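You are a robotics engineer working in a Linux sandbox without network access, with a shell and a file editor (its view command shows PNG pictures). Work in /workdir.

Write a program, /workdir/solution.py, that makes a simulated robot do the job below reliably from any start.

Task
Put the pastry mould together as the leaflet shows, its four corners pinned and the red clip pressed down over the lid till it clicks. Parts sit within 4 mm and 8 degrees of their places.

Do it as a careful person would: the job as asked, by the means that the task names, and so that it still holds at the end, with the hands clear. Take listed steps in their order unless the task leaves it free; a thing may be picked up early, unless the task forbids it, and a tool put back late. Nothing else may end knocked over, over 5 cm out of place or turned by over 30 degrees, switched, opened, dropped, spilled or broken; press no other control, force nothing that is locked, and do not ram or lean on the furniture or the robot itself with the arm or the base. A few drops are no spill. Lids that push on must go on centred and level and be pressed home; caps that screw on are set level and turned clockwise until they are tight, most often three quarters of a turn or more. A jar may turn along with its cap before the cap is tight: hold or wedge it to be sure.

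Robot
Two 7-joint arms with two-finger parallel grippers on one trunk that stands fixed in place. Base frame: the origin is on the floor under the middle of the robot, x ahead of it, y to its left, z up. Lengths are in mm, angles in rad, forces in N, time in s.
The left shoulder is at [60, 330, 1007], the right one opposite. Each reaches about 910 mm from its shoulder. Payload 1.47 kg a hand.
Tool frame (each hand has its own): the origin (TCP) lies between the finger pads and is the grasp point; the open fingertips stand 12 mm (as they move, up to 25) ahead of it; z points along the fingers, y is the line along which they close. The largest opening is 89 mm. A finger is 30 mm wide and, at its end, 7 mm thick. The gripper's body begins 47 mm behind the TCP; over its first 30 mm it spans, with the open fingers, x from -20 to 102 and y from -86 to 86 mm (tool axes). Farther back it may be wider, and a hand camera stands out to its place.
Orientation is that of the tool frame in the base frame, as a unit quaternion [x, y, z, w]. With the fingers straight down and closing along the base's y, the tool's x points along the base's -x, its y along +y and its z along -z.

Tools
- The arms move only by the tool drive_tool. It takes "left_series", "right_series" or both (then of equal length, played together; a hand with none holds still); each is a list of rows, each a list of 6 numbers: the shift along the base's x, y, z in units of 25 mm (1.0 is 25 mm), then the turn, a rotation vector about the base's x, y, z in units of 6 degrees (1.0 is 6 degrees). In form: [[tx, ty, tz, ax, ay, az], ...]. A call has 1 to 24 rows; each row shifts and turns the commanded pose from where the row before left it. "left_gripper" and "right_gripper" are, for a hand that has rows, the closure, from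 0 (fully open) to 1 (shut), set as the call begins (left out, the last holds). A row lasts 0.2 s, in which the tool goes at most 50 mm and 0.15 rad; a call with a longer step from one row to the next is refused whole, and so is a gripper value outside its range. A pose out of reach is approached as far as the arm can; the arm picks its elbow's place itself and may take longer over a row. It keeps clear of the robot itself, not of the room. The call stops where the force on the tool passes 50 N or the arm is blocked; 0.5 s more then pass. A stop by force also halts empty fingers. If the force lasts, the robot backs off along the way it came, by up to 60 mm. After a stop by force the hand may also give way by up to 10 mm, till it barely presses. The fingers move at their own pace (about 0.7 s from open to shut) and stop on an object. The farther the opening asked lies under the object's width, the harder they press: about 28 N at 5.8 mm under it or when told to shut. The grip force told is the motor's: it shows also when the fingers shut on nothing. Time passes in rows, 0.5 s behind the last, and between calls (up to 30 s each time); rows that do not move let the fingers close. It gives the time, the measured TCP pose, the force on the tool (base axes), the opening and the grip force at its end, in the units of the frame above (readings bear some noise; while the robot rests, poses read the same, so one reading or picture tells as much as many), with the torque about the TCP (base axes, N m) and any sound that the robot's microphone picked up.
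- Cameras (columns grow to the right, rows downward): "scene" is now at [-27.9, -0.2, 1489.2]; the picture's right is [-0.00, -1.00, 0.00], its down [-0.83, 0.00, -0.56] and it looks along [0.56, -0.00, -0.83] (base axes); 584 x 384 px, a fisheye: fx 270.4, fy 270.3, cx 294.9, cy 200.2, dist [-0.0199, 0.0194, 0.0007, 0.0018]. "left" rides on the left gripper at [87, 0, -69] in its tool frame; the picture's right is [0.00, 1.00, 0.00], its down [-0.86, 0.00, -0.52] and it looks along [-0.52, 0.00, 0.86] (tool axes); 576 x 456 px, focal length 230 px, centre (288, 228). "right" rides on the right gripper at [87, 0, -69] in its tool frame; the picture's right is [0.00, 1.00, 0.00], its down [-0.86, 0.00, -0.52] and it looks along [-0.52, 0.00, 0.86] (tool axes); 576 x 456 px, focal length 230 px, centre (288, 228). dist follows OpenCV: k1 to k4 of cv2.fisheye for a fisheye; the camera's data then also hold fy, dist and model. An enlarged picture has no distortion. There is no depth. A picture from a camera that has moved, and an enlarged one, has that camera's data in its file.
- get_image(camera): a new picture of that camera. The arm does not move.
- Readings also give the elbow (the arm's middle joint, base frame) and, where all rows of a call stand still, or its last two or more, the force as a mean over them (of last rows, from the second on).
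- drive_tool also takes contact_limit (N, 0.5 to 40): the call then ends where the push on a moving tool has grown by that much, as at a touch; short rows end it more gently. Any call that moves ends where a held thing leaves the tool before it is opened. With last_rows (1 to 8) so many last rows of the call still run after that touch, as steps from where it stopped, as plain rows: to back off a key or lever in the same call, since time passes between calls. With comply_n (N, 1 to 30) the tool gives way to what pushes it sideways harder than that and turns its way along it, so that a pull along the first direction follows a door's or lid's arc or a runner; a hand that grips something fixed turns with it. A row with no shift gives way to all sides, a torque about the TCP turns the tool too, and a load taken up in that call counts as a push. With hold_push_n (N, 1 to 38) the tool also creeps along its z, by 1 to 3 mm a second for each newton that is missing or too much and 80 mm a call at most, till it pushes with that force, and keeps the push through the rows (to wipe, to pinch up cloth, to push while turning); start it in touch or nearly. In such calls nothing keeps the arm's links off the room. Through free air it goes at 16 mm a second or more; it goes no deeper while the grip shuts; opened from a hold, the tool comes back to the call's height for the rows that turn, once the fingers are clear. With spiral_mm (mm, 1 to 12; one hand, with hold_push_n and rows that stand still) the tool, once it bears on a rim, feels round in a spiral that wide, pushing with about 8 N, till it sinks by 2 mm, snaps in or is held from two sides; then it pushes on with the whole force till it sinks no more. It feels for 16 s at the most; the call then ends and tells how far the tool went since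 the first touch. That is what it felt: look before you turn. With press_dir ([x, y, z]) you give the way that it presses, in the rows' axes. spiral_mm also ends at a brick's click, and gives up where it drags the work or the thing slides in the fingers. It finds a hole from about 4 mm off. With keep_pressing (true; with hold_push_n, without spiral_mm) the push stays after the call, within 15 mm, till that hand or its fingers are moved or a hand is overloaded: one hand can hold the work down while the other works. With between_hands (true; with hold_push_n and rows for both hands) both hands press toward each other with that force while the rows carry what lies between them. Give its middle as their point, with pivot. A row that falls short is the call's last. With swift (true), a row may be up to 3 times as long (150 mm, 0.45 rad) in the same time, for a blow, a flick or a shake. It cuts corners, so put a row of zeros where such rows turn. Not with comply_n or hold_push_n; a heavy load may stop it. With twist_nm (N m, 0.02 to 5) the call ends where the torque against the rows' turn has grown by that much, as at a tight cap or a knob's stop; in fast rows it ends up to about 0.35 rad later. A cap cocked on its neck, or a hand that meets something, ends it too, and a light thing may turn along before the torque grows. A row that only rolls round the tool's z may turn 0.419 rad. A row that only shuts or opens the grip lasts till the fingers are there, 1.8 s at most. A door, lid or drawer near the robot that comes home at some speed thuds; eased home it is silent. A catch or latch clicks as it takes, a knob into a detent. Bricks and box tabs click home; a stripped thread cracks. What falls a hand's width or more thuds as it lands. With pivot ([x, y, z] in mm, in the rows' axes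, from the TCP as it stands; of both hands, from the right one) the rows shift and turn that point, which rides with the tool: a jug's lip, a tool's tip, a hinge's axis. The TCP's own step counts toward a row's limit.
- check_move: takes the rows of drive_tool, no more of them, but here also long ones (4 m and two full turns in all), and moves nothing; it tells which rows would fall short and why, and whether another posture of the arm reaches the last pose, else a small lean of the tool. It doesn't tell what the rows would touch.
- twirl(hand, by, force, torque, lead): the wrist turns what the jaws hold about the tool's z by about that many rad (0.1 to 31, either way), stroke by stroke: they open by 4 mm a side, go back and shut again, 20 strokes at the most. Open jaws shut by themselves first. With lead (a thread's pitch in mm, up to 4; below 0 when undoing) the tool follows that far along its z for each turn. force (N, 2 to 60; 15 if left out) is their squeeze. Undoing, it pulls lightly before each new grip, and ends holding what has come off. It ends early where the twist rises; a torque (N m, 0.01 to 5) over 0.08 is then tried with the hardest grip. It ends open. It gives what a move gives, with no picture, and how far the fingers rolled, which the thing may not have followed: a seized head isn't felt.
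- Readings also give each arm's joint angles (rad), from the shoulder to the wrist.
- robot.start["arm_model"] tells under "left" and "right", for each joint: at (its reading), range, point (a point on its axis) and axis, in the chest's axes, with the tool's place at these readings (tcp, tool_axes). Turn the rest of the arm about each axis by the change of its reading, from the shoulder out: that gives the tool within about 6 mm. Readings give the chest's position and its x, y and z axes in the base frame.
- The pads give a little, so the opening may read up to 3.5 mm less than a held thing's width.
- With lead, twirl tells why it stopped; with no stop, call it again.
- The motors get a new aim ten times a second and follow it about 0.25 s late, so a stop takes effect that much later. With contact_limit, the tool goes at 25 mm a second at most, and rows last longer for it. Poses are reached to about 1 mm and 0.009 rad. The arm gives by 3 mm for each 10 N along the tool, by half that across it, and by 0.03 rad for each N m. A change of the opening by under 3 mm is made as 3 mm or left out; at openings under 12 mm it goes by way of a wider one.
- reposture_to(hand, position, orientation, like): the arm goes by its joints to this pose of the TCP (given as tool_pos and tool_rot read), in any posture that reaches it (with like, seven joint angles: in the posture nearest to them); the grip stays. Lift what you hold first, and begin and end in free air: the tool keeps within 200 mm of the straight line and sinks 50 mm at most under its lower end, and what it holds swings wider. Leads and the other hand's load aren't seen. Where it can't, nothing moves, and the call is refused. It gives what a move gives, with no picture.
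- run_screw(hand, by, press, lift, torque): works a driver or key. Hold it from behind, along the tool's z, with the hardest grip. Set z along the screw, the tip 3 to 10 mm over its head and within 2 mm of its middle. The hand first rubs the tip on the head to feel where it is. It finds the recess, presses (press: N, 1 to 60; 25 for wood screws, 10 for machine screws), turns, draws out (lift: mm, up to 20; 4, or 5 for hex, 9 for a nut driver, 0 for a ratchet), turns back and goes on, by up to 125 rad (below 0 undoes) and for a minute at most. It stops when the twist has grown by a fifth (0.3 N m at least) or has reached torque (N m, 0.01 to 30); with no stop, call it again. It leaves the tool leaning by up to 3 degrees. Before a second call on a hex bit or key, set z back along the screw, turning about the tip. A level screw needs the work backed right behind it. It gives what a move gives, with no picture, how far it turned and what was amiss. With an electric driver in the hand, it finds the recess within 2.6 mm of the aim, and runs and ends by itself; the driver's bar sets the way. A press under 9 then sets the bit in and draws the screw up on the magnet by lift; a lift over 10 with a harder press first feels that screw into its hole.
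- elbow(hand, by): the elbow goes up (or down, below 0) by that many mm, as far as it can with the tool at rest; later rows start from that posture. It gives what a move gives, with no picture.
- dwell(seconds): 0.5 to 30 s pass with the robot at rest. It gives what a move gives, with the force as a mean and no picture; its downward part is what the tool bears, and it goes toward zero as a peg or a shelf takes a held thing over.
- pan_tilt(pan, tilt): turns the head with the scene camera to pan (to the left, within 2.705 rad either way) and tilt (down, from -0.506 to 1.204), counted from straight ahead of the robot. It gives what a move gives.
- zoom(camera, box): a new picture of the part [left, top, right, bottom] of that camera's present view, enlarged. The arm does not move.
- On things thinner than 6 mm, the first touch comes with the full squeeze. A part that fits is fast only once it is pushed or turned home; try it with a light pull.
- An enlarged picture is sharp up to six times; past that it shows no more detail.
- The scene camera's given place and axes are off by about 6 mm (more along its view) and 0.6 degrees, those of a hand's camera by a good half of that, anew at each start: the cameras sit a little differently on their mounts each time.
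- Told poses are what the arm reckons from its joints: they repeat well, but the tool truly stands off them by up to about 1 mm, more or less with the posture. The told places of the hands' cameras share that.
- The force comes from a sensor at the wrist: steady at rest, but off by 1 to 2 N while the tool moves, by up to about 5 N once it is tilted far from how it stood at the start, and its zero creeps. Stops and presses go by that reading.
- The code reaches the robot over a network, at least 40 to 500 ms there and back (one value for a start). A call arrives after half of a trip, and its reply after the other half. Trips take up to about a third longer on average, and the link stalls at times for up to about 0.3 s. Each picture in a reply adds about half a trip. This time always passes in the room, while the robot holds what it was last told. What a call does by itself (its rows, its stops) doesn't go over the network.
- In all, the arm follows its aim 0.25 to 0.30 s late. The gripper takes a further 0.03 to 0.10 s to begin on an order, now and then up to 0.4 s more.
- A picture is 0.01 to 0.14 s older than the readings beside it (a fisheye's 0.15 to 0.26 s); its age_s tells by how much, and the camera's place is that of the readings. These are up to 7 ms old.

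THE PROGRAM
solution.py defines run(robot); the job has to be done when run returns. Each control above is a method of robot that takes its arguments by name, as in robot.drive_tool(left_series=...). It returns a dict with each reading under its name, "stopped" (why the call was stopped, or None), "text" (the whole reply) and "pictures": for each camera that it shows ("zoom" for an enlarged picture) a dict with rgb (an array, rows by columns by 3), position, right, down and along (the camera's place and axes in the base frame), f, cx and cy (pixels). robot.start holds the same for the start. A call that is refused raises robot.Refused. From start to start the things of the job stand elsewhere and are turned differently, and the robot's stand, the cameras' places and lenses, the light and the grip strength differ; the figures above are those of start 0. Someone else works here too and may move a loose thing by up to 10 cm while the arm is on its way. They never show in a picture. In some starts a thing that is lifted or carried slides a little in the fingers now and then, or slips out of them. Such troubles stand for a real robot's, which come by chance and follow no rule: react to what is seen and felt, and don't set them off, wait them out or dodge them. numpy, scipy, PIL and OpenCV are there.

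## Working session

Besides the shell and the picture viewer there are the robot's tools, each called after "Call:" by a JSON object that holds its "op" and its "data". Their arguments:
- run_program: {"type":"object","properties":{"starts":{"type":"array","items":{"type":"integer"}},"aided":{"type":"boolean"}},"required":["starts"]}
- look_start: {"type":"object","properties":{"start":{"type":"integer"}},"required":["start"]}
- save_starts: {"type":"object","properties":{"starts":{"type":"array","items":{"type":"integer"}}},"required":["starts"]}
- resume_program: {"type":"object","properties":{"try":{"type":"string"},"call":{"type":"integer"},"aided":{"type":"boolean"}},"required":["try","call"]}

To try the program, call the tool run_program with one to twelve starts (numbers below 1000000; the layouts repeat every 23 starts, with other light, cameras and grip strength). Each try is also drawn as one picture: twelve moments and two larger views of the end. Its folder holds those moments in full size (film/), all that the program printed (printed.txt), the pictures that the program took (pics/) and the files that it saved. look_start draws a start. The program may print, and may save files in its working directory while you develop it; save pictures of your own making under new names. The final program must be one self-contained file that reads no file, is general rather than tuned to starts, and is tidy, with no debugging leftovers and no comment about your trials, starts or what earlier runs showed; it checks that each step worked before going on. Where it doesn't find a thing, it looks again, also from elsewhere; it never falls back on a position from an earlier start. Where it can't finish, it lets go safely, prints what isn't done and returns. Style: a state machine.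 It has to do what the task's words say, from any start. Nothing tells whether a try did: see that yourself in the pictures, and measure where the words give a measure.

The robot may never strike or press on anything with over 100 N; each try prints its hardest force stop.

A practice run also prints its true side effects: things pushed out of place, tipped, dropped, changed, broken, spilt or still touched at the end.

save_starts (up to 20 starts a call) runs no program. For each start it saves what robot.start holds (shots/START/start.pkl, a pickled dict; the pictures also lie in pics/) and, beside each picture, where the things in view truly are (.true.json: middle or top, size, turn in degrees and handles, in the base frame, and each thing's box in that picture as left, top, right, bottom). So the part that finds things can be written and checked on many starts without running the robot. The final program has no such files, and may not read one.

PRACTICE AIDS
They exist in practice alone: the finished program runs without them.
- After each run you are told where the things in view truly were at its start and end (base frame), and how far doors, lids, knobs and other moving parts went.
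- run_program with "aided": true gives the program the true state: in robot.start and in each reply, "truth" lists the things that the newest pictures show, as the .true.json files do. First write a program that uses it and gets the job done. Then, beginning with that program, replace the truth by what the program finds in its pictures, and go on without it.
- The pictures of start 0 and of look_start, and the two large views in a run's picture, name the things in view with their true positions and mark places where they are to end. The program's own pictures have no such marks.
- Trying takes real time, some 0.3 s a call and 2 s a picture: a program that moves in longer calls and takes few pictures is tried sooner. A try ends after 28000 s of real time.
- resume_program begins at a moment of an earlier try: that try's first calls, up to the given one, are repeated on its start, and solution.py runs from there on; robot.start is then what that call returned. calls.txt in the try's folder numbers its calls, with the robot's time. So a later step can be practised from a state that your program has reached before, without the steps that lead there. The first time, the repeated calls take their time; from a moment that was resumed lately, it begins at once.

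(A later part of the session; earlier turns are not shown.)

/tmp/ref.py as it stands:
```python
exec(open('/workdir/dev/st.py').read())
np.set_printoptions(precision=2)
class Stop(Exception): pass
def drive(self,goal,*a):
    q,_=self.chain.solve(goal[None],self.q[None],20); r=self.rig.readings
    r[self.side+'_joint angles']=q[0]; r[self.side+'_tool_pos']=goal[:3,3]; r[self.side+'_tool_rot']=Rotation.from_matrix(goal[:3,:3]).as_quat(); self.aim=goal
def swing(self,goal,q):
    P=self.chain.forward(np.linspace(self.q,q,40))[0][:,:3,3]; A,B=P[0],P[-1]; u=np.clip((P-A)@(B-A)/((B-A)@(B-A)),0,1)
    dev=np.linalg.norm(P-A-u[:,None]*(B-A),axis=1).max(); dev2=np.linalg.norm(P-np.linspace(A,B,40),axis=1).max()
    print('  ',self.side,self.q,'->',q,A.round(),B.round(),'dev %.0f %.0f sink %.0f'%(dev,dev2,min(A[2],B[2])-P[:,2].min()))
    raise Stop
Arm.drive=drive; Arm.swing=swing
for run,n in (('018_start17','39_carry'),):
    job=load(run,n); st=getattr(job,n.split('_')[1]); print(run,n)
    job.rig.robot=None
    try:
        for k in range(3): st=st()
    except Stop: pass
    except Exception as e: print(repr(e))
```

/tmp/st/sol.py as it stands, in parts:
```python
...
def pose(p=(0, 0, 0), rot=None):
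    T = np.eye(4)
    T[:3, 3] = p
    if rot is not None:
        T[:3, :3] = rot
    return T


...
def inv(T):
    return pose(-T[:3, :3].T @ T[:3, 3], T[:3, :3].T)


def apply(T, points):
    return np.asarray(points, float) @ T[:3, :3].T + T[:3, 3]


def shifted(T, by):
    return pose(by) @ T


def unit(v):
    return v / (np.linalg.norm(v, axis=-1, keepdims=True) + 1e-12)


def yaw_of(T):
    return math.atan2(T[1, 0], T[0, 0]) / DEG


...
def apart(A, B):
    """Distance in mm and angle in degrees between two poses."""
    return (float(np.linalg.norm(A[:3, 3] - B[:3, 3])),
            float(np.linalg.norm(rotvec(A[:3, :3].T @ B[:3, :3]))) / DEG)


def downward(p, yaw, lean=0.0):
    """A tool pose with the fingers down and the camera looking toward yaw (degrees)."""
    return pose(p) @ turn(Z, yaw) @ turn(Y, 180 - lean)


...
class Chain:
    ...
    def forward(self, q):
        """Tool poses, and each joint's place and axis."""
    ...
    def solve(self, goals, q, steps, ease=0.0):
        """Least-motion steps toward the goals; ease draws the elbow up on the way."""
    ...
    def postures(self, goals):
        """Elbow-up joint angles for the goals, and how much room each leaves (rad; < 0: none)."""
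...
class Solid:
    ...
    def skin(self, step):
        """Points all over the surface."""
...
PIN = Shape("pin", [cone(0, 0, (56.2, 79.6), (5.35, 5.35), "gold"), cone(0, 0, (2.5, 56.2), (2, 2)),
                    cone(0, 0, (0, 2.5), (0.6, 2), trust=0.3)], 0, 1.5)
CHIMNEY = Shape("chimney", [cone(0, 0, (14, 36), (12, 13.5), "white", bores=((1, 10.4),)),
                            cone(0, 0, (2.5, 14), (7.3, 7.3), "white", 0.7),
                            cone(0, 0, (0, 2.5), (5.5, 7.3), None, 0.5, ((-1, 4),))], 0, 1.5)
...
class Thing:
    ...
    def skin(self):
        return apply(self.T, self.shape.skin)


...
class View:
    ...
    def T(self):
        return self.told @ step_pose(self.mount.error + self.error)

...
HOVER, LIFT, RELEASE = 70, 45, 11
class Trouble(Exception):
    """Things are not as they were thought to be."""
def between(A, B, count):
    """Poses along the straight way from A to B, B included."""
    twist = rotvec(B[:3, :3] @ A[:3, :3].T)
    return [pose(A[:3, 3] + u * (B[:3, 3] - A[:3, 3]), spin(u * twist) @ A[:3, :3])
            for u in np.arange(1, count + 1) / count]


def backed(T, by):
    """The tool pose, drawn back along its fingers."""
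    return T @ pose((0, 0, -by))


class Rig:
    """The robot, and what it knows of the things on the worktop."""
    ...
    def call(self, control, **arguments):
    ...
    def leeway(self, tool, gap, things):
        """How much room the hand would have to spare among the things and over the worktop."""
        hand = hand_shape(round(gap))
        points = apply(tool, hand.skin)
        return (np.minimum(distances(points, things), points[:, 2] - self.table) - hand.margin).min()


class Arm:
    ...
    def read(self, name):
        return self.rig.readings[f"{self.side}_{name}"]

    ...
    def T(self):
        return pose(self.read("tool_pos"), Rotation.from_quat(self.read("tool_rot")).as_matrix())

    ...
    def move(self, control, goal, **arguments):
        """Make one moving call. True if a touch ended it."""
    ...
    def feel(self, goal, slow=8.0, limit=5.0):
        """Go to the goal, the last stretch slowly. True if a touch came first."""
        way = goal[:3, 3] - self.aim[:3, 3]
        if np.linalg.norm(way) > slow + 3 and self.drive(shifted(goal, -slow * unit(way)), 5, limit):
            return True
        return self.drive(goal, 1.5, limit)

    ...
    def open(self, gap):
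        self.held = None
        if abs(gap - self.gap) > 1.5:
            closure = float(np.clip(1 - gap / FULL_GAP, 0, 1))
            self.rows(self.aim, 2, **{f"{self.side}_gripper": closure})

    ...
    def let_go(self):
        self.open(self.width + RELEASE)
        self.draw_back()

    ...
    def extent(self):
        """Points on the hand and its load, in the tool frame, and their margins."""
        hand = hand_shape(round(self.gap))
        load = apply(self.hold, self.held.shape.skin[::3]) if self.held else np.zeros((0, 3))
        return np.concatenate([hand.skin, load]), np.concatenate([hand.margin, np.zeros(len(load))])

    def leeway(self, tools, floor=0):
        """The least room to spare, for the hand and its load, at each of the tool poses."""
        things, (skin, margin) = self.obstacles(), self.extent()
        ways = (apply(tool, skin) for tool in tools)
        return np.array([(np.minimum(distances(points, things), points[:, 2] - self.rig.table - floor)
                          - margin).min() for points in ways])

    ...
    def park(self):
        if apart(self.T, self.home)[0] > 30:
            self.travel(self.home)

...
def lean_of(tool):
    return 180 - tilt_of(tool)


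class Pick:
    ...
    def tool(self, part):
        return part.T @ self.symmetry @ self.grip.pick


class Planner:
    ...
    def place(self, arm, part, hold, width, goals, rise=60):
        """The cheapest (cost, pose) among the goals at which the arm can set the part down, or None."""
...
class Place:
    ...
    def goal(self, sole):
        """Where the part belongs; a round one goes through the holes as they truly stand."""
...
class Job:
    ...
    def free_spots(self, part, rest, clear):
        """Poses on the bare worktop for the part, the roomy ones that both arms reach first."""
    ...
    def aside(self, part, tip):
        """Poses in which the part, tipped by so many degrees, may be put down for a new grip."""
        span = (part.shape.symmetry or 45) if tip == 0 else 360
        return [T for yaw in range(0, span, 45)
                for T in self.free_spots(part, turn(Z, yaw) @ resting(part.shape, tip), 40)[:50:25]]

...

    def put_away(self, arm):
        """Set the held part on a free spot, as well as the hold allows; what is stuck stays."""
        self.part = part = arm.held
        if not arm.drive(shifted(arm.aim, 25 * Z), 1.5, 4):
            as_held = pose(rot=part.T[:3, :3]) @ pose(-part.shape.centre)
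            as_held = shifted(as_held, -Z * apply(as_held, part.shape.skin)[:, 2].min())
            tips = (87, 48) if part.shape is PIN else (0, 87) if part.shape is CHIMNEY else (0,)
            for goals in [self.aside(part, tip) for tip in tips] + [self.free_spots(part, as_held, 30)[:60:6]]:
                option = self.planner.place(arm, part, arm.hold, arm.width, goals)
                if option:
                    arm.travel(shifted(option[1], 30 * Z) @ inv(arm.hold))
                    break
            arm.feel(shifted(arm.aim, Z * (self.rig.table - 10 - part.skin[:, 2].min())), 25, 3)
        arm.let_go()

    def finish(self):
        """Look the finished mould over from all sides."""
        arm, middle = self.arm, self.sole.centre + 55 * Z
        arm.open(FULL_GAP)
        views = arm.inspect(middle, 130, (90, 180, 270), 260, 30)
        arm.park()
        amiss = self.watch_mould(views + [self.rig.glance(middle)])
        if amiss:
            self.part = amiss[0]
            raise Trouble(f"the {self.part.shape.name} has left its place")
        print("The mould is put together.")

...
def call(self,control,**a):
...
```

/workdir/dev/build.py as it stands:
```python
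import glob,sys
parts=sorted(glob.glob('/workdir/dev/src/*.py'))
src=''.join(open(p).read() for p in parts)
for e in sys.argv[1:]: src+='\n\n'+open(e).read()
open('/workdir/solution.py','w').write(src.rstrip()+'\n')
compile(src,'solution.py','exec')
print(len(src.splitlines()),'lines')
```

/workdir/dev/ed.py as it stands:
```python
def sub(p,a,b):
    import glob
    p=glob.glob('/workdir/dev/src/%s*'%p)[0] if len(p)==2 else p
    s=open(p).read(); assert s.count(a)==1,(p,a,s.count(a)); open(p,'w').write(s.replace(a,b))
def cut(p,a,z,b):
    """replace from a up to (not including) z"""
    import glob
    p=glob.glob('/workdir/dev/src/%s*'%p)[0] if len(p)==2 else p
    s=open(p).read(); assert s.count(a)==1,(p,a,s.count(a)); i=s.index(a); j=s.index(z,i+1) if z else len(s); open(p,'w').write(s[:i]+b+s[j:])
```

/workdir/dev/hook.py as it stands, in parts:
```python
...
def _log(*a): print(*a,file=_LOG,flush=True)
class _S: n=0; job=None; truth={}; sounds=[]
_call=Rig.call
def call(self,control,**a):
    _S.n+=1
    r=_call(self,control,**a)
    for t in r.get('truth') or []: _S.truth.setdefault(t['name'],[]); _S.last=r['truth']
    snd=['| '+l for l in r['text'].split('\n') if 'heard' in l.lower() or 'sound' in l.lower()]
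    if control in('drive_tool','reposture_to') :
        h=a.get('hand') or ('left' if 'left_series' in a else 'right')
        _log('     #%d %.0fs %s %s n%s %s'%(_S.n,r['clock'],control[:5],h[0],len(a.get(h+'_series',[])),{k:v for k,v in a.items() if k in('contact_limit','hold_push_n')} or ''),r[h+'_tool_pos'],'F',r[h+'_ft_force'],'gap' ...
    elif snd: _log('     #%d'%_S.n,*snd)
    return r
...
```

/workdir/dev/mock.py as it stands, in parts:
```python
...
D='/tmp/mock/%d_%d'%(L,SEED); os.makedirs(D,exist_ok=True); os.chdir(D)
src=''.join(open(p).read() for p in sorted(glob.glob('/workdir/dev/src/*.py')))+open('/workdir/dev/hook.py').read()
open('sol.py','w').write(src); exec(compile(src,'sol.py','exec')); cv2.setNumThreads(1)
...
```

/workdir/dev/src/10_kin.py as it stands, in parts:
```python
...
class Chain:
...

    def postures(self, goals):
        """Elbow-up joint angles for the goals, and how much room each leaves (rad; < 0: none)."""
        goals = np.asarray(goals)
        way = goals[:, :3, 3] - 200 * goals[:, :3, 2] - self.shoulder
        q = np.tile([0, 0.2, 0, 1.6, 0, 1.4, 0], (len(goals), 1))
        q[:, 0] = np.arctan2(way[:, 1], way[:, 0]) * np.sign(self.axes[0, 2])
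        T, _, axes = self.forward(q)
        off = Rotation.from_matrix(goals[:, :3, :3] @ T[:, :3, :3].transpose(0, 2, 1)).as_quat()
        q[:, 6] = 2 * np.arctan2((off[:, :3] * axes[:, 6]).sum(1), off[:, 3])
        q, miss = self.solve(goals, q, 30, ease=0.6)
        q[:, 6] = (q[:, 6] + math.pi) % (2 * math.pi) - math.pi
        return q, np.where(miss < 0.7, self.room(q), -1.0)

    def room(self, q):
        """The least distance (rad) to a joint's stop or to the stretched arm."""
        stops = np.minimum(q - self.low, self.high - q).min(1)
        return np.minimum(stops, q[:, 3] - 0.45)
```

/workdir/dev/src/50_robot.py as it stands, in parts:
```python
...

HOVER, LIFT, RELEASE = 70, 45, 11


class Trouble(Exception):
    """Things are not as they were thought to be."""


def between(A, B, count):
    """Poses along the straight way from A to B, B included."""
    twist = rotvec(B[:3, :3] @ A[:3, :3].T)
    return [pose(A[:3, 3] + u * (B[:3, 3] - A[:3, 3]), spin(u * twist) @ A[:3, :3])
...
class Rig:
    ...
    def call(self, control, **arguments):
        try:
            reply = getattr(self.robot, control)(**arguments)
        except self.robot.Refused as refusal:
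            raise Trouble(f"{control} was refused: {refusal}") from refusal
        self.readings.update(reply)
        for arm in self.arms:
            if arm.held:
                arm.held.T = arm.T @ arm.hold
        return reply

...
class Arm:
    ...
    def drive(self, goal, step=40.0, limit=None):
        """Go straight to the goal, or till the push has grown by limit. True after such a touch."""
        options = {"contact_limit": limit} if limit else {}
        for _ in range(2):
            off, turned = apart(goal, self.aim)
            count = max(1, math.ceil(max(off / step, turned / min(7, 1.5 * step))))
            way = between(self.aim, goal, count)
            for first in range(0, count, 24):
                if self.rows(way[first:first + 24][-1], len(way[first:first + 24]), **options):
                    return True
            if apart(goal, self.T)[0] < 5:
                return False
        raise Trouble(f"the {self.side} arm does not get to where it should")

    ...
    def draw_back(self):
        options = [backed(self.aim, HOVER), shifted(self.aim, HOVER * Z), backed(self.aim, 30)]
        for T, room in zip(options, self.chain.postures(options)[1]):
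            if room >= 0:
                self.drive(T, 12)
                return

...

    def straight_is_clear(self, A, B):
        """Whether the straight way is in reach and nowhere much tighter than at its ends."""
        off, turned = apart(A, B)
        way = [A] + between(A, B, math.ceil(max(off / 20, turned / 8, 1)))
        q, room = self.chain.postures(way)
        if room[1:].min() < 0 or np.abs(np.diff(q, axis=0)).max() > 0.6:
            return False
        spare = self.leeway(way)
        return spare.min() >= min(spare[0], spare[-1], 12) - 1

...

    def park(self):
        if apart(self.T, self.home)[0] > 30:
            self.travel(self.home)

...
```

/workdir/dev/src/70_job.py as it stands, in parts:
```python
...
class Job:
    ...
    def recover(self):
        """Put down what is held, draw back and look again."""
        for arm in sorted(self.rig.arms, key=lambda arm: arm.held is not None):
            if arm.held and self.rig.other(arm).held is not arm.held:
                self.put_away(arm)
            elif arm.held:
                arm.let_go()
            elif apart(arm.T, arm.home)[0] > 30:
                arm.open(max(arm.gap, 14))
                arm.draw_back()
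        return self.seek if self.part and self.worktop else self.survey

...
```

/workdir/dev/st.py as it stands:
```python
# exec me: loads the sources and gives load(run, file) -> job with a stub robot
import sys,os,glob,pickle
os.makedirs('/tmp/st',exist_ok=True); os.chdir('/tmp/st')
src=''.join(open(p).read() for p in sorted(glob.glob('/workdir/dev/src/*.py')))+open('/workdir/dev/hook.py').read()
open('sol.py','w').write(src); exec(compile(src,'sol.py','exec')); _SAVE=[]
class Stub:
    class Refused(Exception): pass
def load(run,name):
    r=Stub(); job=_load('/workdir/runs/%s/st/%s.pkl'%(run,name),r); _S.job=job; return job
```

```bash
cd /workdir && sed -i "s/^for run,n in .*/for run,n in (('018_start17','39_carry'),):/" /tmp/ref.py && python3 /tmp/ref.py; cat > /tmp/q0.py <<'EOF'
exec(open('/workdir/dev/st.py').read())
np.set_printoptions(precision=2)
for s in range(20):
    r=Stub(); r.start=pickle.load(open('/workdir/shots/%d/start.pkl'%s,'rb')); rig=Rig(r)
    for a in rig.arms:
        q,room=a.chain.postures([a.T])
        print(s,a.side[0],a.T[:3,3].round(),'yaw %.0f lean %.0f'%(yaw_of(a.T),lean_of(a.T)),a.q,'room %.2f'%room[0],np.round(a.read('elbow')))
EOF
python3 /tmp/q0.py
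```

```text
018_start17 39_carry
   right [ 0.39  0.91  0.08  0.94 -0.24  0.95 -2.69] -> [0.83 0.52 0.   1.55 0.36 0.81 2.18] [773. -35. 925.] [480. 192. 925.] dev 30 32 sink 2
0 l [ 447.  119. 1051.] yaw 180 lean 0 [ 0.72 -0.13 -0.21  1.94 -0.03  1.33 -2.62] room 0.41 [  76.  330. 1304.]
0 r [ 319. -635. 1026.] yaw 180 lean 0 [-1.   -0.27  0.12  2.14  0.03  1.26  2.25] room 0.78 [  51. -304. 1303.]
1 l [ 384.   74. 1091.] yaw 180 lean 0 [ 0.81 -0.22 -0.13  1.92 -0.03  1.44 -2.45] room 0.58 [  56.  344. 1304.]
1 r [ 556. -310. 1012.] yaw 180 lean 0 [ 1.89 -0.62 -1.51  1.8  -0.63  1.42 -2.64] room -0.05 [ 162. -473. 1247.]
2 l [ 435.  158. 1060.] yaw -180 lean 0 [ 0.7  -0.23 -0.24  2.01 -0.06  1.36 -2.66] room 0.34 [  54.  351. 1304.]
2 r [ 381. -263. 1096.] yaw 180 lean 0 [ 1.3  -0.76 -0.7   2.11 -0.46  1.65 -2.43] room 0.12 [  46. -505. 1247.]
3 l [ 420.  196. 1048.] yaw 180 lean 0 [ 0.67 -0.34 -0.27  2.13 -0.09  1.33 -2.7 ] room 0.27 [  30.  372. 1300.]
3 r [ 349. -607. 1095.] yaw 180 lean 0 [-0.93 -0.26  0.14  1.94  0.04  1.46  2.35] room 0.68 [  50. -305. 1303.]
4 l [ 419.  196. 1061.] yaw 180 lean 0 [ 0.67 -0.34 -0.26  2.1  -0.09  1.37 -2.7 ] room 0.27 [  30.  371. 1300.]
4 r [ 436. -154. 1031.] yaw 180 lean 0 [ 1.45 -0.36 -0.88  2.07 -0.28  1.31 -2.46] room 0.35 [  92. -405. 1293.]
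5 l [ 443.  130. 1030.] yaw 180 lean 0 [ 0.87 -0.17 -0.36  2.02 -0.06  1.28 -2.61] room 0.39 [  74.  342. 1304.]
5 r [ 400. -233. 1065.] yaw 180 lean 0 [ 1.33 -0.67 -0.76  2.15 -0.44  1.51 -2.43] room 0.19 [  59. -485. 1261.]
6 l [ 445.  126. 1052.] yaw 180 lean 0 [ 0.72 -0.15 -0.21  1.96 -0.04  1.34 -2.63] room 0.40 [  72.  334. 1304.]
6 r [ 426. -182. 1083.] yaw 180 lean 0 [ 1.45 -0.47 -0.83  1.99 -0.34  1.49 -2.44] room 0.30 [  85. -436. 1284.]
7 l [ 402.  229. 1057.] yaw 180 lean 0 [ 0.64 -0.44 -0.28  2.19 -0.12  1.38 -2.74] room 0.20 [   6.  388. 1294.]
7 r [ 440. -144. 1065.] yaw -180 lean 0 [ 1.52 -0.34 -0.9   1.96 -0.27  1.4  -2.45] room 0.37 [  97. -398. 1294.]
8 l [ 450.  109. 1031.] yaw 180 lean 0 [ 0.48 -0.1   0.04  1.97  0.    1.27 -2.63] room 0.43 [  78.  318. 1304.]
8 r [ 542. -362. 1048.] yaw 180 lean 0 [-1.81 -0.48  1.46  1.77  0.48  1.44  2.71] room -0.02 [ 141. -217. 1270.]
9 l [ 420.  196. 1048.] yaw 180 lean 0 [ 0.67 -0.34 -0.27  2.13 -0.09  1.33 -2.7 ] room 0.27 [  30.  371. 1300.]
9 r [ 444. -130. 1062.] yaw -180 lean 0 [ 0.98 -0.18 -0.45  1.94 -0.08  1.36 -2.6 ] room 0.39 [  76. -348. 1304.]
10 l [ 393.  244. 1053.] yaw 180 lean 0 [ 1.42 -0.79 -0.81  2.2  -0.54  1.55 -2.35] room 0.17 [  70.  516. 1239.]
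10 r [ 462. -654. 1090.] yaw -180 lean 0 [-0.28  0.15 -0.44  1.52  0.07  1.49  2.42] room 0.59 [ 141. -377. 1290.]
11 l [ 415.  205. 1056.] yaw 180 lean 0 [ 1.17 -0.47 -0.67  2.12 -0.29  1.4  -2.53] room 0.25 [  53.  431. 1287.]
11 r [ 436. -154. 1044.] yaw 180 lean 0 [ 1.45 -0.36 -0.87  2.04 -0.28  1.35 -2.46] room 0.35 [  91. -406. 1293.]
12 l [ 454.   90. 1020.] yaw 180 lean 0 [ 0.49 -0.06  0.06  1.95  0.    1.25 -2.6 ] room 0.46 [  91.  310. 1302.]
12 r [ 438. -295. 1042.] yaw 180 lean 0 [ 1.11 -0.53 -0.81  2.15 -0.38  1.4  -2.69] room 0.01 [  42. -453. 1278.]
13 l [491. 210. 993.] yaw 180 lean 0 [ 1.72 -0.41 -1.28  2.05 -0.42  1.25 -2.54] room 0.19 [ 125.  425. 1282.]
13 r [ 366. -138. 1085.] yaw 180 lean 0 [ 1.04 -0.43 -0.38  2.09 -0.15  1.46 -2.43] room 0.47 [  37. -407. 1294.]
14 l [445. 127. 990.] yaw 180 lean 0 [ 0.7  -0.13 -0.21  2.11 -0.03  1.16 -2.63] room 0.40 [  77.  330. 1304.]
14 r [ 445. -240. 1059.] yaw 180 lean 0 [ 1.65 -0.74 -1.01  2.02 -0.61  1.57 -2.36] room 0.14 [ 117. -504. 1242.]
15 l [ 379.   99. 1077.] yaw 180 lean 0 [ 0.76 -0.29 -0.11  2.02 -0.03  1.41 -2.48] room 0.54 [  39.  358. 1303.]
15 r [ 331. -625. 1007.] yaw 180 lean 0 [-0.77 -0.26 -0.05  2.19 -0.01  1.2   2.33] room 0.74 [  41. -316. 1304.]
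16 l [ 368.  133. 1081.] yaw 180 lean 0 [ 0.94 -0.4  -0.29  2.09 -0.11  1.44 -2.46] room 0.48 [  32.  394. 1296.]
16 r [ 401. -230. 1042.] yaw 180 lean 0 [ 1.34 -0.67 -0.79  2.21 -0.46  1.45 -2.41] room 0.20 [  61. -486. 1260.]
17 l [ 392.  245. 1096.] yaw 180 lean 0 [ 1.05 -0.57 -0.57  2.09 -0.3   1.55 -2.58] room 0.16 [  24.  450. 1277.]
17 r [ 374. -578. 1090.] yaw 180 lean 0 [-0.85 -0.27  0.16  1.96  0.04  1.44  2.44] room 0.58 [  49. -304. 1303.]
18 l [447. 204. 986.] yaw 180 lean 0 [ 0.6  -0.23 -0.26  2.22 -0.07  1.15 -2.77] room 0.23 [  54.  351. 1304.]
18 r [ 445. -126. 1006.] yaw -180 lean 0 [ 0.73 -0.14 -0.23  2.07 -0.04  1.2  -2.62] room 0.40 [  76. -332. 1304.]
19 l [ 357.  161. 1096.] yaw 180 lean 0 [ 1.03 -0.5  -0.38  2.11 -0.18  1.51 -2.44] room 0.43 [  26.  425. 1287.]
19 r [ 452. -666.  997.] yaw 180 lean 0 [-0.65  0.14 -0.06  1.79  0.01  1.22  2.43] room 0.62 [ 131. -388. 1290.]
```

```bash
cd /workdir && cat dev/ed.py && cat > /tmp/e.py <<'EOF'
exec(open('/workdir/dev/ed.py').read())
cut('10','    def postures(self, goals):','    def room(self, q):','''    def postures(self, goals):
        """Elbow-up joint angles for the goals, and how much room each leaves."""
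        goals = np.asarray(goals)
        way = goals[:, :3, 3] - 200 * goals[:, :3, 2] - self.shoulder
        q = np.tile([0, 0.2, 0, 1.6, 0, 1.4, 0], (len(goals), 1))
        q[:, 0] = np.arctan2(way[:, 1], way[:, 0]) * np.sign(self.axes[0, 2])
        T, _, axes = self.forward(q)
        off = Rotation.from_matrix(goals[:, :3, :3] @ T[:, :3, :3].transpose(0, 2, 1)).as_quat()
        q[:, 6] = 2 * np.arctan2((off[:, :3] * axes[:, 6]).sum(1), off[:, 3])
        q, miss = self.solve(goals, q, 30, ease=0.6)
        q[:, 6] = (q[:, 6] + math.pi) % (2 * math.pi) - math.pi
        return q, self.room(q, miss)

    def onward(self, start, goals):
        """The joint angles in which straight moves from start end, and how much room each leaves."""
        q, miss = self.solve(np.asarray(goals), np.tile(start, (len(goals), 1)), 15)
        return q, self.room(q, miss)

''')
sub('10','''    def room(self, q):
        """The least distance (rad) to a joint's stop or to the stretched arm."""
        stops = np.minimum(q - self.low, self.high - q).min(1)
        return np.minimum(stops, q[:, 3] - 0.45)
''','''    def room(self, q, miss):
        """The least distance (rad) to a joint's stop or to the stretched arm; below 0 if out of reach."""
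        stops = np.minimum(q - self.low, self.high - q).min(1)
        return np.where(miss < 0.7, np.minimum(stops, q[:, 3] - 0.45), -1.0)
''')
sub('50','''class Trouble(Exception):
    """Things are not as they were thought to be."""
''','''class Trouble(Exception):
    """Things are not as they were thought to be."""


class Refusal(Trouble):
    """The robot would not carry out a call."""
''')
sub('50','raise Trouble(f"{control} was refused','raise Refusal(f"{control} was refused')
sub('50','HOVER, LIFT, RELEASE = 70, 45, 11\n','HOVER, LIFT, RELEASE = 70, 45, 11\nTRAVEL_HEIGHTS = np.array([105, 150, 190, 240, 300])\n')
sub('50','for T, room in zip(options, self.chain.postures(options)[1]):\n            if room >= 0:','for T, room in zip(options, self.chain.onward(self.q, options)[1]):\n            if room > -0.05:')
cut('50','    def straight_is_clear(self, A, B):','    def park(self):','''    def height(self, tool):
        """How high the hand and its load would be over the worktop."""
        return apply(tool, self.extent()[0])[:, 2].min() - self.rig.table

    def straight_is_clear(self, A, B):
        """Whether the straight way is nowhere much tighter than at its ends."""
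        off, turned = apart(A, B)
        spare = self.leeway([A] + between(A, B, math.ceil(max(off / 20, turned / 8, 1))))
        return spare.min() >= min(spare[0], spare[-1], 12) - 1

    def swing_is_clear(self, start, end):
        count = math.ceil(np.abs(end - start).max() / 0.1) + 2
        spare = self.leeway(self.chain.forward(np.linspace(start, end, count))[0], 70)
        return spare.min() >= max(8, min(spare[0], spare[-1], 28) - 3)

    def overhead(self, tool, posture, height):
        """A pose over this one, drawn in if need be, with hand and load that high, and its posture."""
        rise = height - self.height(tool)
        if rise <= 1:
            return tool, posture
        inward = unit((self.chain.shoulder - tool[:3, 3]) * (1, 1, 0))
        options = [shifted(tool, rise * (Z + k * inward)) for k in (0, 0.25, 0.5, 0.8, -0.3, 1.3)]
        options += [backed(tool, rise / max(-tool[2, 2], 0.5))]
        postures, rooms = self.chain.onward(posture, options)
        return next(((T, q) for least in (0.01, -0.08) for T, q, room in zip(options, postures, rooms)
                     if room > least and self.straight_is_clear(tool, T)), None)

    def swing(self, goal, q, splits=3):
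        """Go by the joints; a way that the robot refuses is taken in halves."""
        try:
            self.move("reposture_to", goal, hand=self.side, position=goal[:3, 3].tolist(), like=q.tolist(),
                      orientation=Rotation.from_matrix(goal[:3, :3]).as_quat().tolist())
        except Refusal:
            if not splits:
                raise
            halfway = (self.q + q) / 2
            self.swing(self.chain.forward(halfway[None])[0][0], halfway, splits - 1)
            self.swing(goal, q, splits - 1)
        if apart(goal, self.T)[0] > 8:
            raise Trouble(f"the {self.side} arm does not get to where it should")

    def travel(self, goal):
        """Go to the goal: straight if that is near and clear, else over the top of everything."""
        (off, turned), posture = apart(self.aim, goal), self.chain.postures([goal])[0][0]
        if (off < 130 and turned < 30 and np.abs(posture - self.q).max() < 0.8
                and self.straight_is_clear(self.aim, goal)):
            self.drive(goal)
            return
        middle = downward((380, self.sign * 300, self.rig.table + 340), 180)
        leaving = functools.cache(lambda height: self.overhead(self.aim, self.q, height))
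        arriving = functools.cache(lambda height: self.overhead(goal, posture, height))
        for detour in ([], [(middle, self.chain.postures([middle])[0][0])]):
            for first, last in sorted(itertools.product(TRAVEL_HEIGHTS, repeat=2), key=max):
                stops = [leaving(first), *detour, arriving(last)]
                if all(stops) and all(self.swing_is_clear(a[1], b[1]) for a, b in zip(stops, stops[1:])):
                    self.drive(stops[0][0])
                    for stop in stops[1:]:
                        self.swing(*stop)
                    self.drive(goal)
                    return
        raise Trouble(f"the {self.side} arm finds no clear way")

''')
sub('50','''        options = {"contact_limit": limit} if limit else {}
        for _ in range(2):
''','''        if max(apart(goal, self.aim)) < 0.01:
            return False
        options = {"contact_limit": limit} if limit else {}
        for _ in range(2):
''')
sub('70','''            elif apart(arm.T, arm.home)[0] > 30:
''','''            elif arm.height(arm.T) < 125:
''')
EOF
python3 /tmp/e.py; python3 --version; grep -n "\.room(\|overhead\|straight_is_clear" dev/*.py dev/src/*.py
```

```text
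def sub(p,a,b):
    import glob
    p=glob.glob('/workdir/dev/src/%s*'%p)[0] if len(p)==2 else p
    s=open(p).read(); assert s.count(a)==1,(p,a,s.count(a)); open(p,'w').write(s.replace(a,b))
def cut(p,a,z,b):
    """replace from a up to (not including) z"""
    import glob
    p=glob.glob('/workdir/dev/src/%s*'%p)[0] if len(p)==2 else p
    s=open(p).read(); assert s.count(a)==1,(p,a,s.count(a)); i=s.index(a); j=s.index(z,i+1) if z else len(s); open(p,'w').write(s[:i]+b+s[j:])
Python 3.13.15
dev/src/10_kin.py:60:        return q, self.room(q, miss)
dev/src/10_kin.py:65:        return q, self.room(q, miss)
dev/src/50_robot.py:226:    def straight_is_clear(self, A, B):
dev/src/50_robot.py:237:    def overhead(self, tool, posture, height):
dev/src/50_robot.py:247:                     if room > least and self.straight_is_clear(tool, T)), None)
dev/src/50_robot.py:267:                and self.straight_is_clear(self.aim, goal)):
dev/src/50_robot.py:271:        leaving = functools.cache(lambda height: self.overhead(self.aim, self.q, height))
dev/src/50_robot.py:272:        arriving = functools.cache(lambda height: self.overhead(goal, posture, height))
```

```bash
cd /workdir && cat > /tmp/e.py <<'EOF'
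exec(open('/workdir/dev/ed.py').read())
cut('70','    def put_away(self, arm):','    def finish(self):','''    def put_away(self, arm):
        """Set the held part on a free spot, as well as the hold allows; what is stuck stays."""
        self.part = part = arm.held
        rise = min(25, TRAVEL_HEIGHTS[0] - arm.height(arm.aim))
        if rise < 1 or not arm.drive(shifted(arm.aim, rise * Z), 1.5, 4):
            as_held = pose(rot=part.T[:3, :3]) @ pose(-part.shape.centre)
            as_held = shifted(as_held, -Z * apply(as_held, part.shape.skin)[:, 2].min())
            tips = (87, 48) if part.shape is PIN else (0, 87) if part.shape is CHIMNEY else (0,)
            for goals in [self.aside(part, tip) for tip in tips] + [self.free_spots(part, as_held, 30)[:60:6]]:
                option = self.planner.place(arm, part, arm.hold, arm.width, goals)
                way = option and arm.route(shifted(option[1], 30 * Z) @ inv(arm.hold))
                if way:
                    arm.follow(way)
                    break
            arm.feel(shifted(arm.aim, Z * (self.rig.table - 10 - part.skin[:, 2].min())), 25, 3)
        arm.let_go()

''')
cut('50','    def travel(self, goal):','    def park(self):','''    def route(self, goal):
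        """Stops on the way to the goal: straight if that is near and clear, else over everything.

        Each stop is a pose, with the posture to swing to or with None for a straight move.
        """
        (off, turned), posture = apart(self.aim, goal), self.chain.postures([goal])[0][0]
        if (off < 130 and turned < 30 and np.abs(posture - self.q).max() < 0.8
                and self.straight_is_clear(self.aim, goal)):
            return [(goal, None)]
        middle = downward((380, self.sign * 300, self.rig.table + 340), 180)
        leaving = functools.cache(lambda height: self.overhead(self.aim, self.q, height))
        arriving = functools.cache(lambda height: self.overhead(goal, posture, height))
        for detour in ([], [(middle, self.chain.postures([middle])[0][0])]):
            for first, last in sorted(itertools.product(TRAVEL_HEIGHTS, repeat=2), key=max):
                stops = [leaving(first), *detour, arriving(last)]
                if all(stops) and all(self.swing_is_clear(a[1], b[1]) for a, b in zip(stops, stops[1:])):
                    return [(stops[0][0], None), *stops[1:], (goal, None)]
        return None

    def follow(self, route):
        for stop, posture in route:
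            if posture is None:
                self.drive(stop)
            else:
                self.swing(stop, posture)

    def travel(self, goal):
        route = self.route(goal)
        if not route:
            raise Trouble(f"the {self.side} arm finds no clear way")
        self.follow(route)

''')
sub('70',"way = option and arm.route(shifted(option[1], 30 * Z) @ inv(arm.hold))\n                if way:\n                    arm.follow(way)","route = option and arm.route(shifted(option[1], 30 * Z) @ inv(arm.hold))\n                if route:\n                    arm.follow(route)")
sub('/workdir/dev/hook.py',"    r=_call(self,control,**a)\n","    try: r=_call(self,control,**a)\n    except Refusal:\n        _log('     #%d refused'%_S.n,control,*((np.round(self.readings[a['hand']+'_joint angles'],2).tolist(),np.round(a['like'],2).tolist()) if 'like' in a else ())); raise\n")
EOF
python3 /tmp/e.py; (python3 dev/mock.py 1 1 & python3 dev/mock.py 17 1 0.01 0.003; wait); tail -n 5 /tmp/mock/1_1/printed.txt /tmp/mock/17_1/printed.txt; grep -h "\*\*" /tmp/mock/{1,17}_1/log.txt; cat dev/sum.py
```

```text
==> /tmp/mock/1_1/printed.txt <==
The mould is put together.
MOCK seated 12/12 calls 420 134s

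==> /tmp/mock/17_1/printed.txt <==
Looking again: the lid is not where it was.
The mould is put together.
MOCK seated 12/12 calls 506 158s
  ** moved lid [ 540.1 -359.6  751.5] yaw -179.9 tilt 0.0
  ** now lid [ 526.9 -316.2  751.5] yaw 159.0 tilt 0.0
import sys,glob,re
# compact log: sum.py run-prefix [level]
lv=int(sys.argv[2]) if len(sys.argv)>2 else 0
for d in sorted(glob.glob('/tmp/mock/'+sys.argv[1][1:] if sys.argv[1][0]=='m' else '/workdir/runs/'+sys.argv[1]+'*')):
    print('#####',d.split('/')[-1]); last=''
    for l in open(d+'/log.txt'):
        l=l.rstrip()
        if l.startswith('=='): last=l
        if l.startswith('  plan'):
            l=re.sub(r'yaw | skew 0| feel False| aside False| cost|\.\d(?=[ \]])|\.(?=[ \]])','',l); l=re.sub(' +',' ',l)
            if lv or re.search('skew|feel|aside',l) : print(last.split()[2],l[:130])
        elif l.startswith(('!!','  **')): print(last,l[:170])
        elif l.startswith('  misfit'):
            if lv or 'NOT' in l: print('   ',last[11:],re.sub(r'(\.\d)\d+',r'\1',l))
        elif l.startswith('  lost') or (lv>1 and l.startswith('  found')) or (lv and l.startswith('  final')): print(re.sub(r'(\.\d)\d+',r'\1',l))
        elif lv and re.match('== (hand_over|set_down|survey|seek|put_away|press)',l): print('   ',l)
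    t=open(d+'/printed.txt').read().strip().split('\n')
    print('  >>',*( [x[:200] for x in t[-8:]] if any('Traceback' in x for x in t) else [x[:200] for x in t[-2 if t[-1].startswith('MOCK') else -1:]]),sep='\n  ' if any('Traceback' in x for x in t) else ' ')
```

```bash
cd /workdir && python3 dev/build.py dev/hook.py && rm -rf backup/src_019 && cp -r dev/src backup/src_019
```

```text
2299 lines
```

Call:
{"op": "run_program", "data": {"starts": [24,31,35,40,6,9,34,13,14,15,16,18]}}

```text
start 24: the simulator could not run this start; take another

start 31: the simulator could not run this start; take another

start 35: the simulator could not run this start; take another

start 40: the program ran to its end; ended at 1061 s after 545 calls; force stops 0; side effects: none; picture: runs/019_start40/film.png
truly, at the start (base frame, mm): mould sole middle [690.0, 145.0, 746.0], turned -90.0 degrees; long mould wall middle [807.0, 506.0, 787.0], turned 66.0 degrees; short mould wall middle [766.0, 245.0, 751.0], turned 173.0 degrees; long mould wall middle [603.0, 409.0, 787.0], turned 22.0 degrees; short mould wall middle [644.0, 521.0, 787.0], turned 128.0 degrees; corner pin middle [715.0, -92.0, 792.0], turned -90.0 degrees; corner pin middle [715.0, -137.0, 792.0], turned -90.0 degrees; corner pin middle [715.0, -182.0, 792.0], turned -90.0 degrees; mould lid middle [780.0, -35.0, 763.0], turned -86.0 degrees; pastry chimney middle [641.0, -159.0, 770.0], turned -70.0 degrees; pastry chimney middle [625.0, -101.0, 770.0], turned -134.0 degrees; lid clip middle [655.0, -230.0, 805.0], turned -90.0 degrees
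truly, at the end (base frame, mm): mould sole middle [370.0, -39.0, 746.0], turned -90.0 degrees; long mould wall middle [332.0, -40.0, 782.0], turned 90.0 degrees; short mould wall middle [368.0, -132.0, 782.0], turned -179.0 degrees; long mould wall middle [408.0, -39.0, 782.0], turned -90.0 degrees; short mould wall middle [370.0, 53.0, 782.0], turned 1.0 degrees; corner pin middle [412.0, 58.0, 797.0], turned 89.0 degrees; corner pin middle [328.0, 56.0, 797.0], turned -91.0 degrees; corner pin middle [410.0, -135.0, 797.0], turned -90.0 degrees; corner pin middle [327.0, -137.0, 797.0], turned -135.0 degrees; mould lid middle [370.0, -41.0, 822.0], turned 90.0 degrees; pastry chimney middle [370.0, 19.0, 824.0], turned -70.0 degrees; pastry chimney middle [371.0, -101.0, 824.0], turned -135.0 degrees; lid clip middle [370.0, -39.0, 800.0], turned 90.0 degrees
The mould is put together.

start 6: the simulator could not run this start; take another

start 9: the program ran to its end; ended at 1153 s after 534 calls; force stops 0; side effects: none; picture: runs/019_start9/film.png
truly, at the start (base frame, mm): mould sole middle [590.0, 145.0, 746.0], turned -90.0 degrees; long mould wall middle [507.0, 499.0, 787.0], turned 92.0 degrees; short mould wall middle [672.0, 311.0, 787.0], turned -93.0 degrees; long mould wall middle [801.0, 305.0, 753.0], turned 92.0 degrees; short mould wall middle [603.0, 401.0, 787.0], turned -87.0 degrees; corner pin middle [615.0, -46.0, 792.0], turned -90.0 degrees; corner pin middle [615.0, -91.0, 792.0], turned -90.0 degrees; corner pin middle [615.0, -136.0, 792.0], turned -90.0 degrees; corner pin middle [615.0, -181.0, 792.0], turned -90.0 degrees; mould lid middle [698.0, -145.0, 763.0], turned -90.0 degrees; pastry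 chimney middle [572.0, -166.0, 770.0], turned 92.0 degrees; pastry chimney middle [665.0, -20.0, 770.0], turned -53.0 degrees; lid clip middle [555.0, -230.0, 805.0], turned -90.0 degrees; mould lid board middle [610.0, -145.0, 762.0], turned -90.0 degrees; mould wall board middle [611.0, 433.0, 746.0], turned -88.0 degrees
truly, at the end (base frame, mm): mould sole middle [360.0, -39.0, 746.0], turned -90.0 degrees; long mould wall middle [399.0, -38.0, 782.0], turned -90.0 degrees; short mould wall middle [362.0, -131.0, 782.0], turned -178.0 degrees; long mould wall middle [323.0, -41.0, 782.0], turned 90.0 degrees; short mould wall middle [361.0, 54.0, 782.0], turned 1.0 degrees; corner pin middle [403.0, 58.0, 797.0], turned -134.0 degrees; corner pin middle [321.0, -137.0, 797.0], turned 100.0 degrees; corner pin middle [403.0, -134.0, 797.0], turned -44.0 degrees; corner pin middle [320.0, 57.0, 797.0], turned 136.0 degrees; mould lid middle [361.0, -38.0, 822.0], turned 90.0 degrees; pastry chimney middle [361.0, -97.0, 824.0], turned -81.0 degrees; pastry chimney middle [361.0, 23.0, 824.0], turned 127.0 degrees; lid clip middle [360.0, -39.0, 800.0], turned -90.0 degrees
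Looking again: the long wall slipped out of the left hand.
Looking again: the short wall slipped out of the left hand.
The mould is put together.

start 34: the program did not end by itself; ended at 46 s after 31 calls; force stops 0; side effects: none; picture: runs/019_start34/film.png
truly, at the start (base frame, mm): mould sole middle [590.0, 145.0, 746.0], turned -90.0 degrees; long mould wall middle [738.0, 400.0, 787.0], turned 97.0 degrees; short mould wall middle [481.0, 403.0, 787.0], turned -12.0 degrees; long mould wall middle [637.0, 471.0, 787.0], turned -80.0 degrees; short mould wall middle [607.0, 317.0, 787.0], turned 39.0 degrees; corner pin middle [615.0, -47.0, 792.0], turned -90.0 degrees; corner pin middle [615.0, -92.0, 792.0], turned -90.0 degrees; corner pin middle [615.0, -137.0, 792.0], turned -90.0 degrees; corner pin middle [615.0, -182.0, 792.0], turned -90.0 degrees; mould lid middle [698.0, -145.0, 763.0], turned -90.0 degrees; pastry chimney middle [540.0, -50.0, 770.0], turned -90.0 degrees; pastry chimney middle [512.0, -134.0, 770.0], turned -146.0 degrees; lid clip middle [555.0, -230.0, 805.0], turned -90.0 degrees; mould lid board middle [610.0, -145.0, 762.0], turned -90.0 degrees; mould wall board middle [608.0, 424.0, 746.0], turned -92.0 degrees; mould leaflet middle [897.0, -25.0, 873.0], turned -94.0 degrees
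truly, at the end (base frame, mm): mould sole middle [590.0, 145.0, 746.0], turned -90.0 degrees; long mould wall middle [738.0, 400.0, 787.0], turned 97.0 degrees; short mould wall middle [481.0, 403.0, 787.0], turned -12.0 degrees; long mould wall middle [637.0, 471.0, 787.0], turned -80.0 degrees; short mould wall middle [607.0, 317.0, 787.0], turned 39.0 degrees; corner pin middle [615.0, -47.0, 792.0], turned -90.0 degrees; corner pin middle [615.0, -92.0, 792.0], turned -90.0 degrees; corner pin middle [615.0, -137.0, 792.0], turned -90.0 degrees; corner pin middle [615.0, -182.0, 792.0], turned -90.0 degrees; mould lid middle [698.0, -145.0, 763.0], turned -90.0 degrees; pastry chimney middle [540.0, -50.0, 770.0], turned -90.0 degrees; pastry chimney middle [512.0, -134.0, 770.0], turned -146.0 degrees; lid clip middle [555.0, -230.0, 805.0], turned -90.0 degrees

start 13: the simulator could not run this start; take another

start 14: the program ran to its end; ended at 875 s after 438 calls; force stops 0; side effects: none; picture: runs/019_start14/film.png
truly, at the start (base frame, mm): mould sole middle [590.0, 45.0, 746.0], turned -90.0 degrees; long mould wall middle [711.0, 272.0, 787.0], turned -109.0 degrees; short mould wall middle [518.0, 389.0, 787.0], turned -134.0 degrees; long mould wall middle [630.0, 269.0, 787.0], turned 92.0 degrees; short mould wall middle [596.0, 473.0, 787.0], turned 74.0 degrees; corner pin middle [615.0, -147.0, 792.0], turned -90.0 degrees; corner pin middle [615.0, -192.0, 792.0], turned -90.0 degrees; corner pin middle [615.0, -237.0, 792.0], turned -90.0 degrees; corner pin middle [615.0, -282.0, 792.0], turned -90.0 degrees; mould lid middle [698.0, -245.0, 763.0], turned -90.0 degrees; pastry chimney middle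 [542.0, -258.0, 770.0], turned 86.0 degrees; pastry chimney middle [573.0, -211.0, 770.0], turned 56.0 degrees; lid clip middle [555.0, -330.0, 805.0], turned -90.0 degrees; mould lid board middle [610.0, -245.0, 762.0], turned -90.0 degrees; mould wall board middle [599.0, 345.0, 746.0], turned -100.0 degrees
truly, at the end (base frame, mm): mould sole middle [381.0, 40.0, 746.0], turned -90.0 degrees; long mould wall middle [343.0, 39.0, 782.0], turned 90.0 degrees; short mould wall middle [380.0, -53.0, 782.0], turned -180.0 degrees; long mould wall middle [418.0, 39.0, 782.0], turned -90.0 degrees; short mould wall middle [381.0, 132.0, 782.0], turned 0.0 degrees; corner pin middle [421.0, -57.0, 797.0], turned -45.0 degrees; corner pin middle [421.0, 137.0, 797.0], turned 90.0 degrees; corner pin middle [338.0, -58.0, 797.0], turned -136.0 degrees; corner pin middle [339.0, 136.0, 797.0], turned 134.0 degrees; mould lid middle [382.0, 42.0, 823.0], turned 90.0 degrees; pastry chimney middle [382.0, 102.0, 824.0], turned -94.0 degrees; pastry chimney middle [383.0, -18.0, 824.0], turned -124.0 degrees; lid clip middle [381.0, 40.0, 801.0], turned -91.0 degrees
The mould is put together.

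start 15: the simulator could not run this start; take another

start 16: the simulator could not run this start; take another

start 18: the simulator could not run this start; take another
```

```bash
cd /workdir; ls runs | tail -14; ls runs/019_start34; cat runs/019_start34/printed.txt | tail -20; tail -n 12 runs/019_start34/log.txt | cut -c1-200; tail -n 3 runs/019_start34/calls.txt; df -h /workdir /tmp | cat; du -sh runs; free -m; python3 dev/sum.py 019 0
```

```text
018_start7
018_start8
019_start13
019_start14
019_start15
019_start16
019_start18
019_start24
019_start31
019_start34
019_start35
019_start40
019_start6
019_start9
calls.txt
film
film.png
fits.pkl
log.txt
pics
printed.txt
solution.py
st
     #17 26s repos l n0  [622.3, 379.2, 1061.3] F [-0.5, 1.1, -0.6] gap 88.7 
     #19 28s repos l n0  [622.7, 559.8, 1060.7] F [-0.8, 1.4, -0.7] gap 88.7 
     #21 30s repos l n0  [249.7, 639.2, 1050.1] F [-0.2, 0.3, 0.1] gap 88.7 
     #22 33s repos r n0  [467.4, -235.0, 1073.5] F [-0.1, -0.2, 0.3] gap 88.7 
     #24 37s repos r n0  [465.4, -114.3, 1073.6] F [-0.1, -0.4, 0.5] gap 88.7 
     #26 40s repos r n0  [621.4, -49.2, 1062.0] F [-0.1, -0.2, 0.7] gap 88.7 
     #28 42s repos r n0  [621.3, -297.9, 1061.8] F [0.0, -0.4, 0.5] gap 88.7 
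     #29 43s drive r n1  [621.6, -299.0, 1062.0] F [-0.2, -0.4, 0.4] gap 88.7 
     #31 46s repos r n0  [250.3, -639.9, 1049.5] F [0.1, -0.2, 0.4] gap 88.7 
  confirm sole [590.5 144.6 746. ] yaw 90.0 tilt 0.0 moved 0.0 0.0 0.56 True
  confirm lid board [ 610.1 -145.1  762. ] yaw -90.0 tilt 0.0 moved 0.1 0.0 0.38 0.26 True
  confirm wall board [608.1 424.  745.5] yaw 88.4 tilt 0.0 moved 0.0 0.0 0.44 True
29 42.7 s drive_tool
30 42.8 s zoom
31 45.7 s reposture_to
Filesystem      Size  Used Avail Use% Mounted on
/dev/vda        252G  4.9G   77G   7% /
/dev/vda        252G  4.9G   77G   7% /
2.9G	runs
               total        used        free      shared  buff/cache   available
Mem:            3984         340        3617          13         253        3644
Swap:              0           0           0
##### 019_start13
  >> 
##### 019_start14
#31  plan sole [588 45 746 ] 90 tilt 0 left w 53 gap 66 feel True lean 0 0 0.1s
  >> The mould is put together.
##### 019_start15
  >> 
##### 019_start16
  >> 
##### 019_start18
  >> 
##### 019_start24
  >> 
##### 019_start31
  >> 
##### 019_start34
  >> 
##### 019_start35
  >> 
##### 019_start40
#29  plan lid [780 -35 763] 93 tilt 0 right w 63 gap 79 lean 22 3 aside True 0.6s
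#64  plan short wall [766 245 751] 172 tilt 81 left w 17 gap 31 lean 10 8 aside True 1.7s
#73  plan short wall [765 245 752 ] 172 tilt 80 left w 17 gap 31 lean 11 10 aside True 1.6s
#120  plan sole [690 144 746 ] 89 tilt 0 left w 53 gap 66 feel True lean 0 0 0.1s
#202  plan long wall [807 505 787 ] 65 tilt 0 left w 3 gap 25 skew 10 lean 10 3 0.3s
  >> The mould is put together.
##### 019_start6
  >> 
##### 019_start9
#30  plan sole [590 145 746 ] 90 tilt 0 left w 53 gap 66 feel True lean 0 0 0.1s
#109  plan long wall [801 305 753] 91 tilt 85 left w 3 gap 15 feel True lean 5 4 0.6s
== hand_over #124 long wall !! TROUBLE the long wall slipped out of the left hand
  lost long wall [616.9 168.3 883. ] yaw -164.1 tilt 98.0
#138  plan long wall [612 166 748] -173 tilt 92 left w 3 gap 15 feel True lean 2 4 0.9s
== insert #221 short wall !! TROUBLE the short wall slipped out of the left hand
  lost short wall [536.9 210.6 888.6] yaw -51.6 tilt 0.1
  >> The mould is put together.
```

```bash
cd /workdir && for s in 13 15 16 18 24 31 35 6; do echo "-- $s: $(ls runs/019_start$s | tr '\n' ' ') $(stat -c %y runs/019_start$s/log.txt | cut -c12-19)"; tail -n 1 runs/019_start$s/log.txt | cut -c1-150; done; stat -c %y runs/019_start{34,14,9,40}/log.txt; dmesg 2>/dev/null | grep -i "oom\|killed" | tail -12; ps aux --sort=-rss | head -5 | cut -c1-200
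```

```text
-- 13: log.txt pics printed.txt solution.py st  22:17:20
     #31 50s drive r n1  [251.3, -639.9, 1050.3] F [0.1, -0.2, 0.1] gap 88.8 
-- 15: log.txt pics printed.txt solution.py st  22:17:15
     #30 45s repos r n0  [251.0, -639.5, 1050.3] F [0.1, -0.1, -0.1] gap 88.8 
-- 16: fits.pkl log.txt pics printed.txt solution.py st  22:17:18
  confirm wall board [614.8 366.8 745.5] yaw 88.2 tilt 0.0 moved 0.0 0.0 0.48 True
-- 18: log.txt pics printed.txt solution.py st  22:17:17
     #32 46s repos r n0  [249.6, -639.9, 1050.2] F [0.4, -0.2, 0.1] gap 88.8 
-- 24: fits.pkl log.txt pics printed.txt solution.py st  22:26:22
  confirm wall board [659.4 334.2 745.5] yaw 90.0 tilt 0.0 moved 0.0 0.0 0.56 True
-- 31: log.txt pics printed.txt solution.py st  22:17:24
     #30 50s repos r n0  [250.8, -639.9, 1050.3] F [-0.2, 0.1, -0.2] gap 88.8 
-- 35: fits.pkl log.txt pics printed.txt solution.py st  22:17:16
  confirm wall board [608.9 329.7 745.5] yaw 70.5 tilt 0.0 moved 0.0 0.0 0.51 True
-- 6: fits.pkl log.txt pics printed.txt solution.py st  22:16:59
  confirm wall board [595.7 362.9 745.5] yaw 75.4 tilt 0.0 moved 0.0 0.0 0.57 True
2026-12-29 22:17:01.468056638 +0000
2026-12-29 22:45:18.596128220 +0000
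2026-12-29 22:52:44.824147041 +0000
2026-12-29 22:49:13.152138113 +0000
USER       PID %CPU %MEM    VSZ   RSS TTY      STAT START   TIME COMMAND
root         1  0.4  0.3  65704 13844 ?        S<Ll 17:40   1:24 /process_api --firecracker-init --addr 0.0.0.0:2024 --max-ws-buffer-size 32768 --block-local-connections --log-vsock-port 5002 --contro
agent    10543  0.0  0.1   7112  4208 ?        R    22:58   0:00 ps aux --sort=-rss
agent      434  0.0  0.0   6084  3512 ?        Ss   17:40   0:00 bash /dev/fd/3
```

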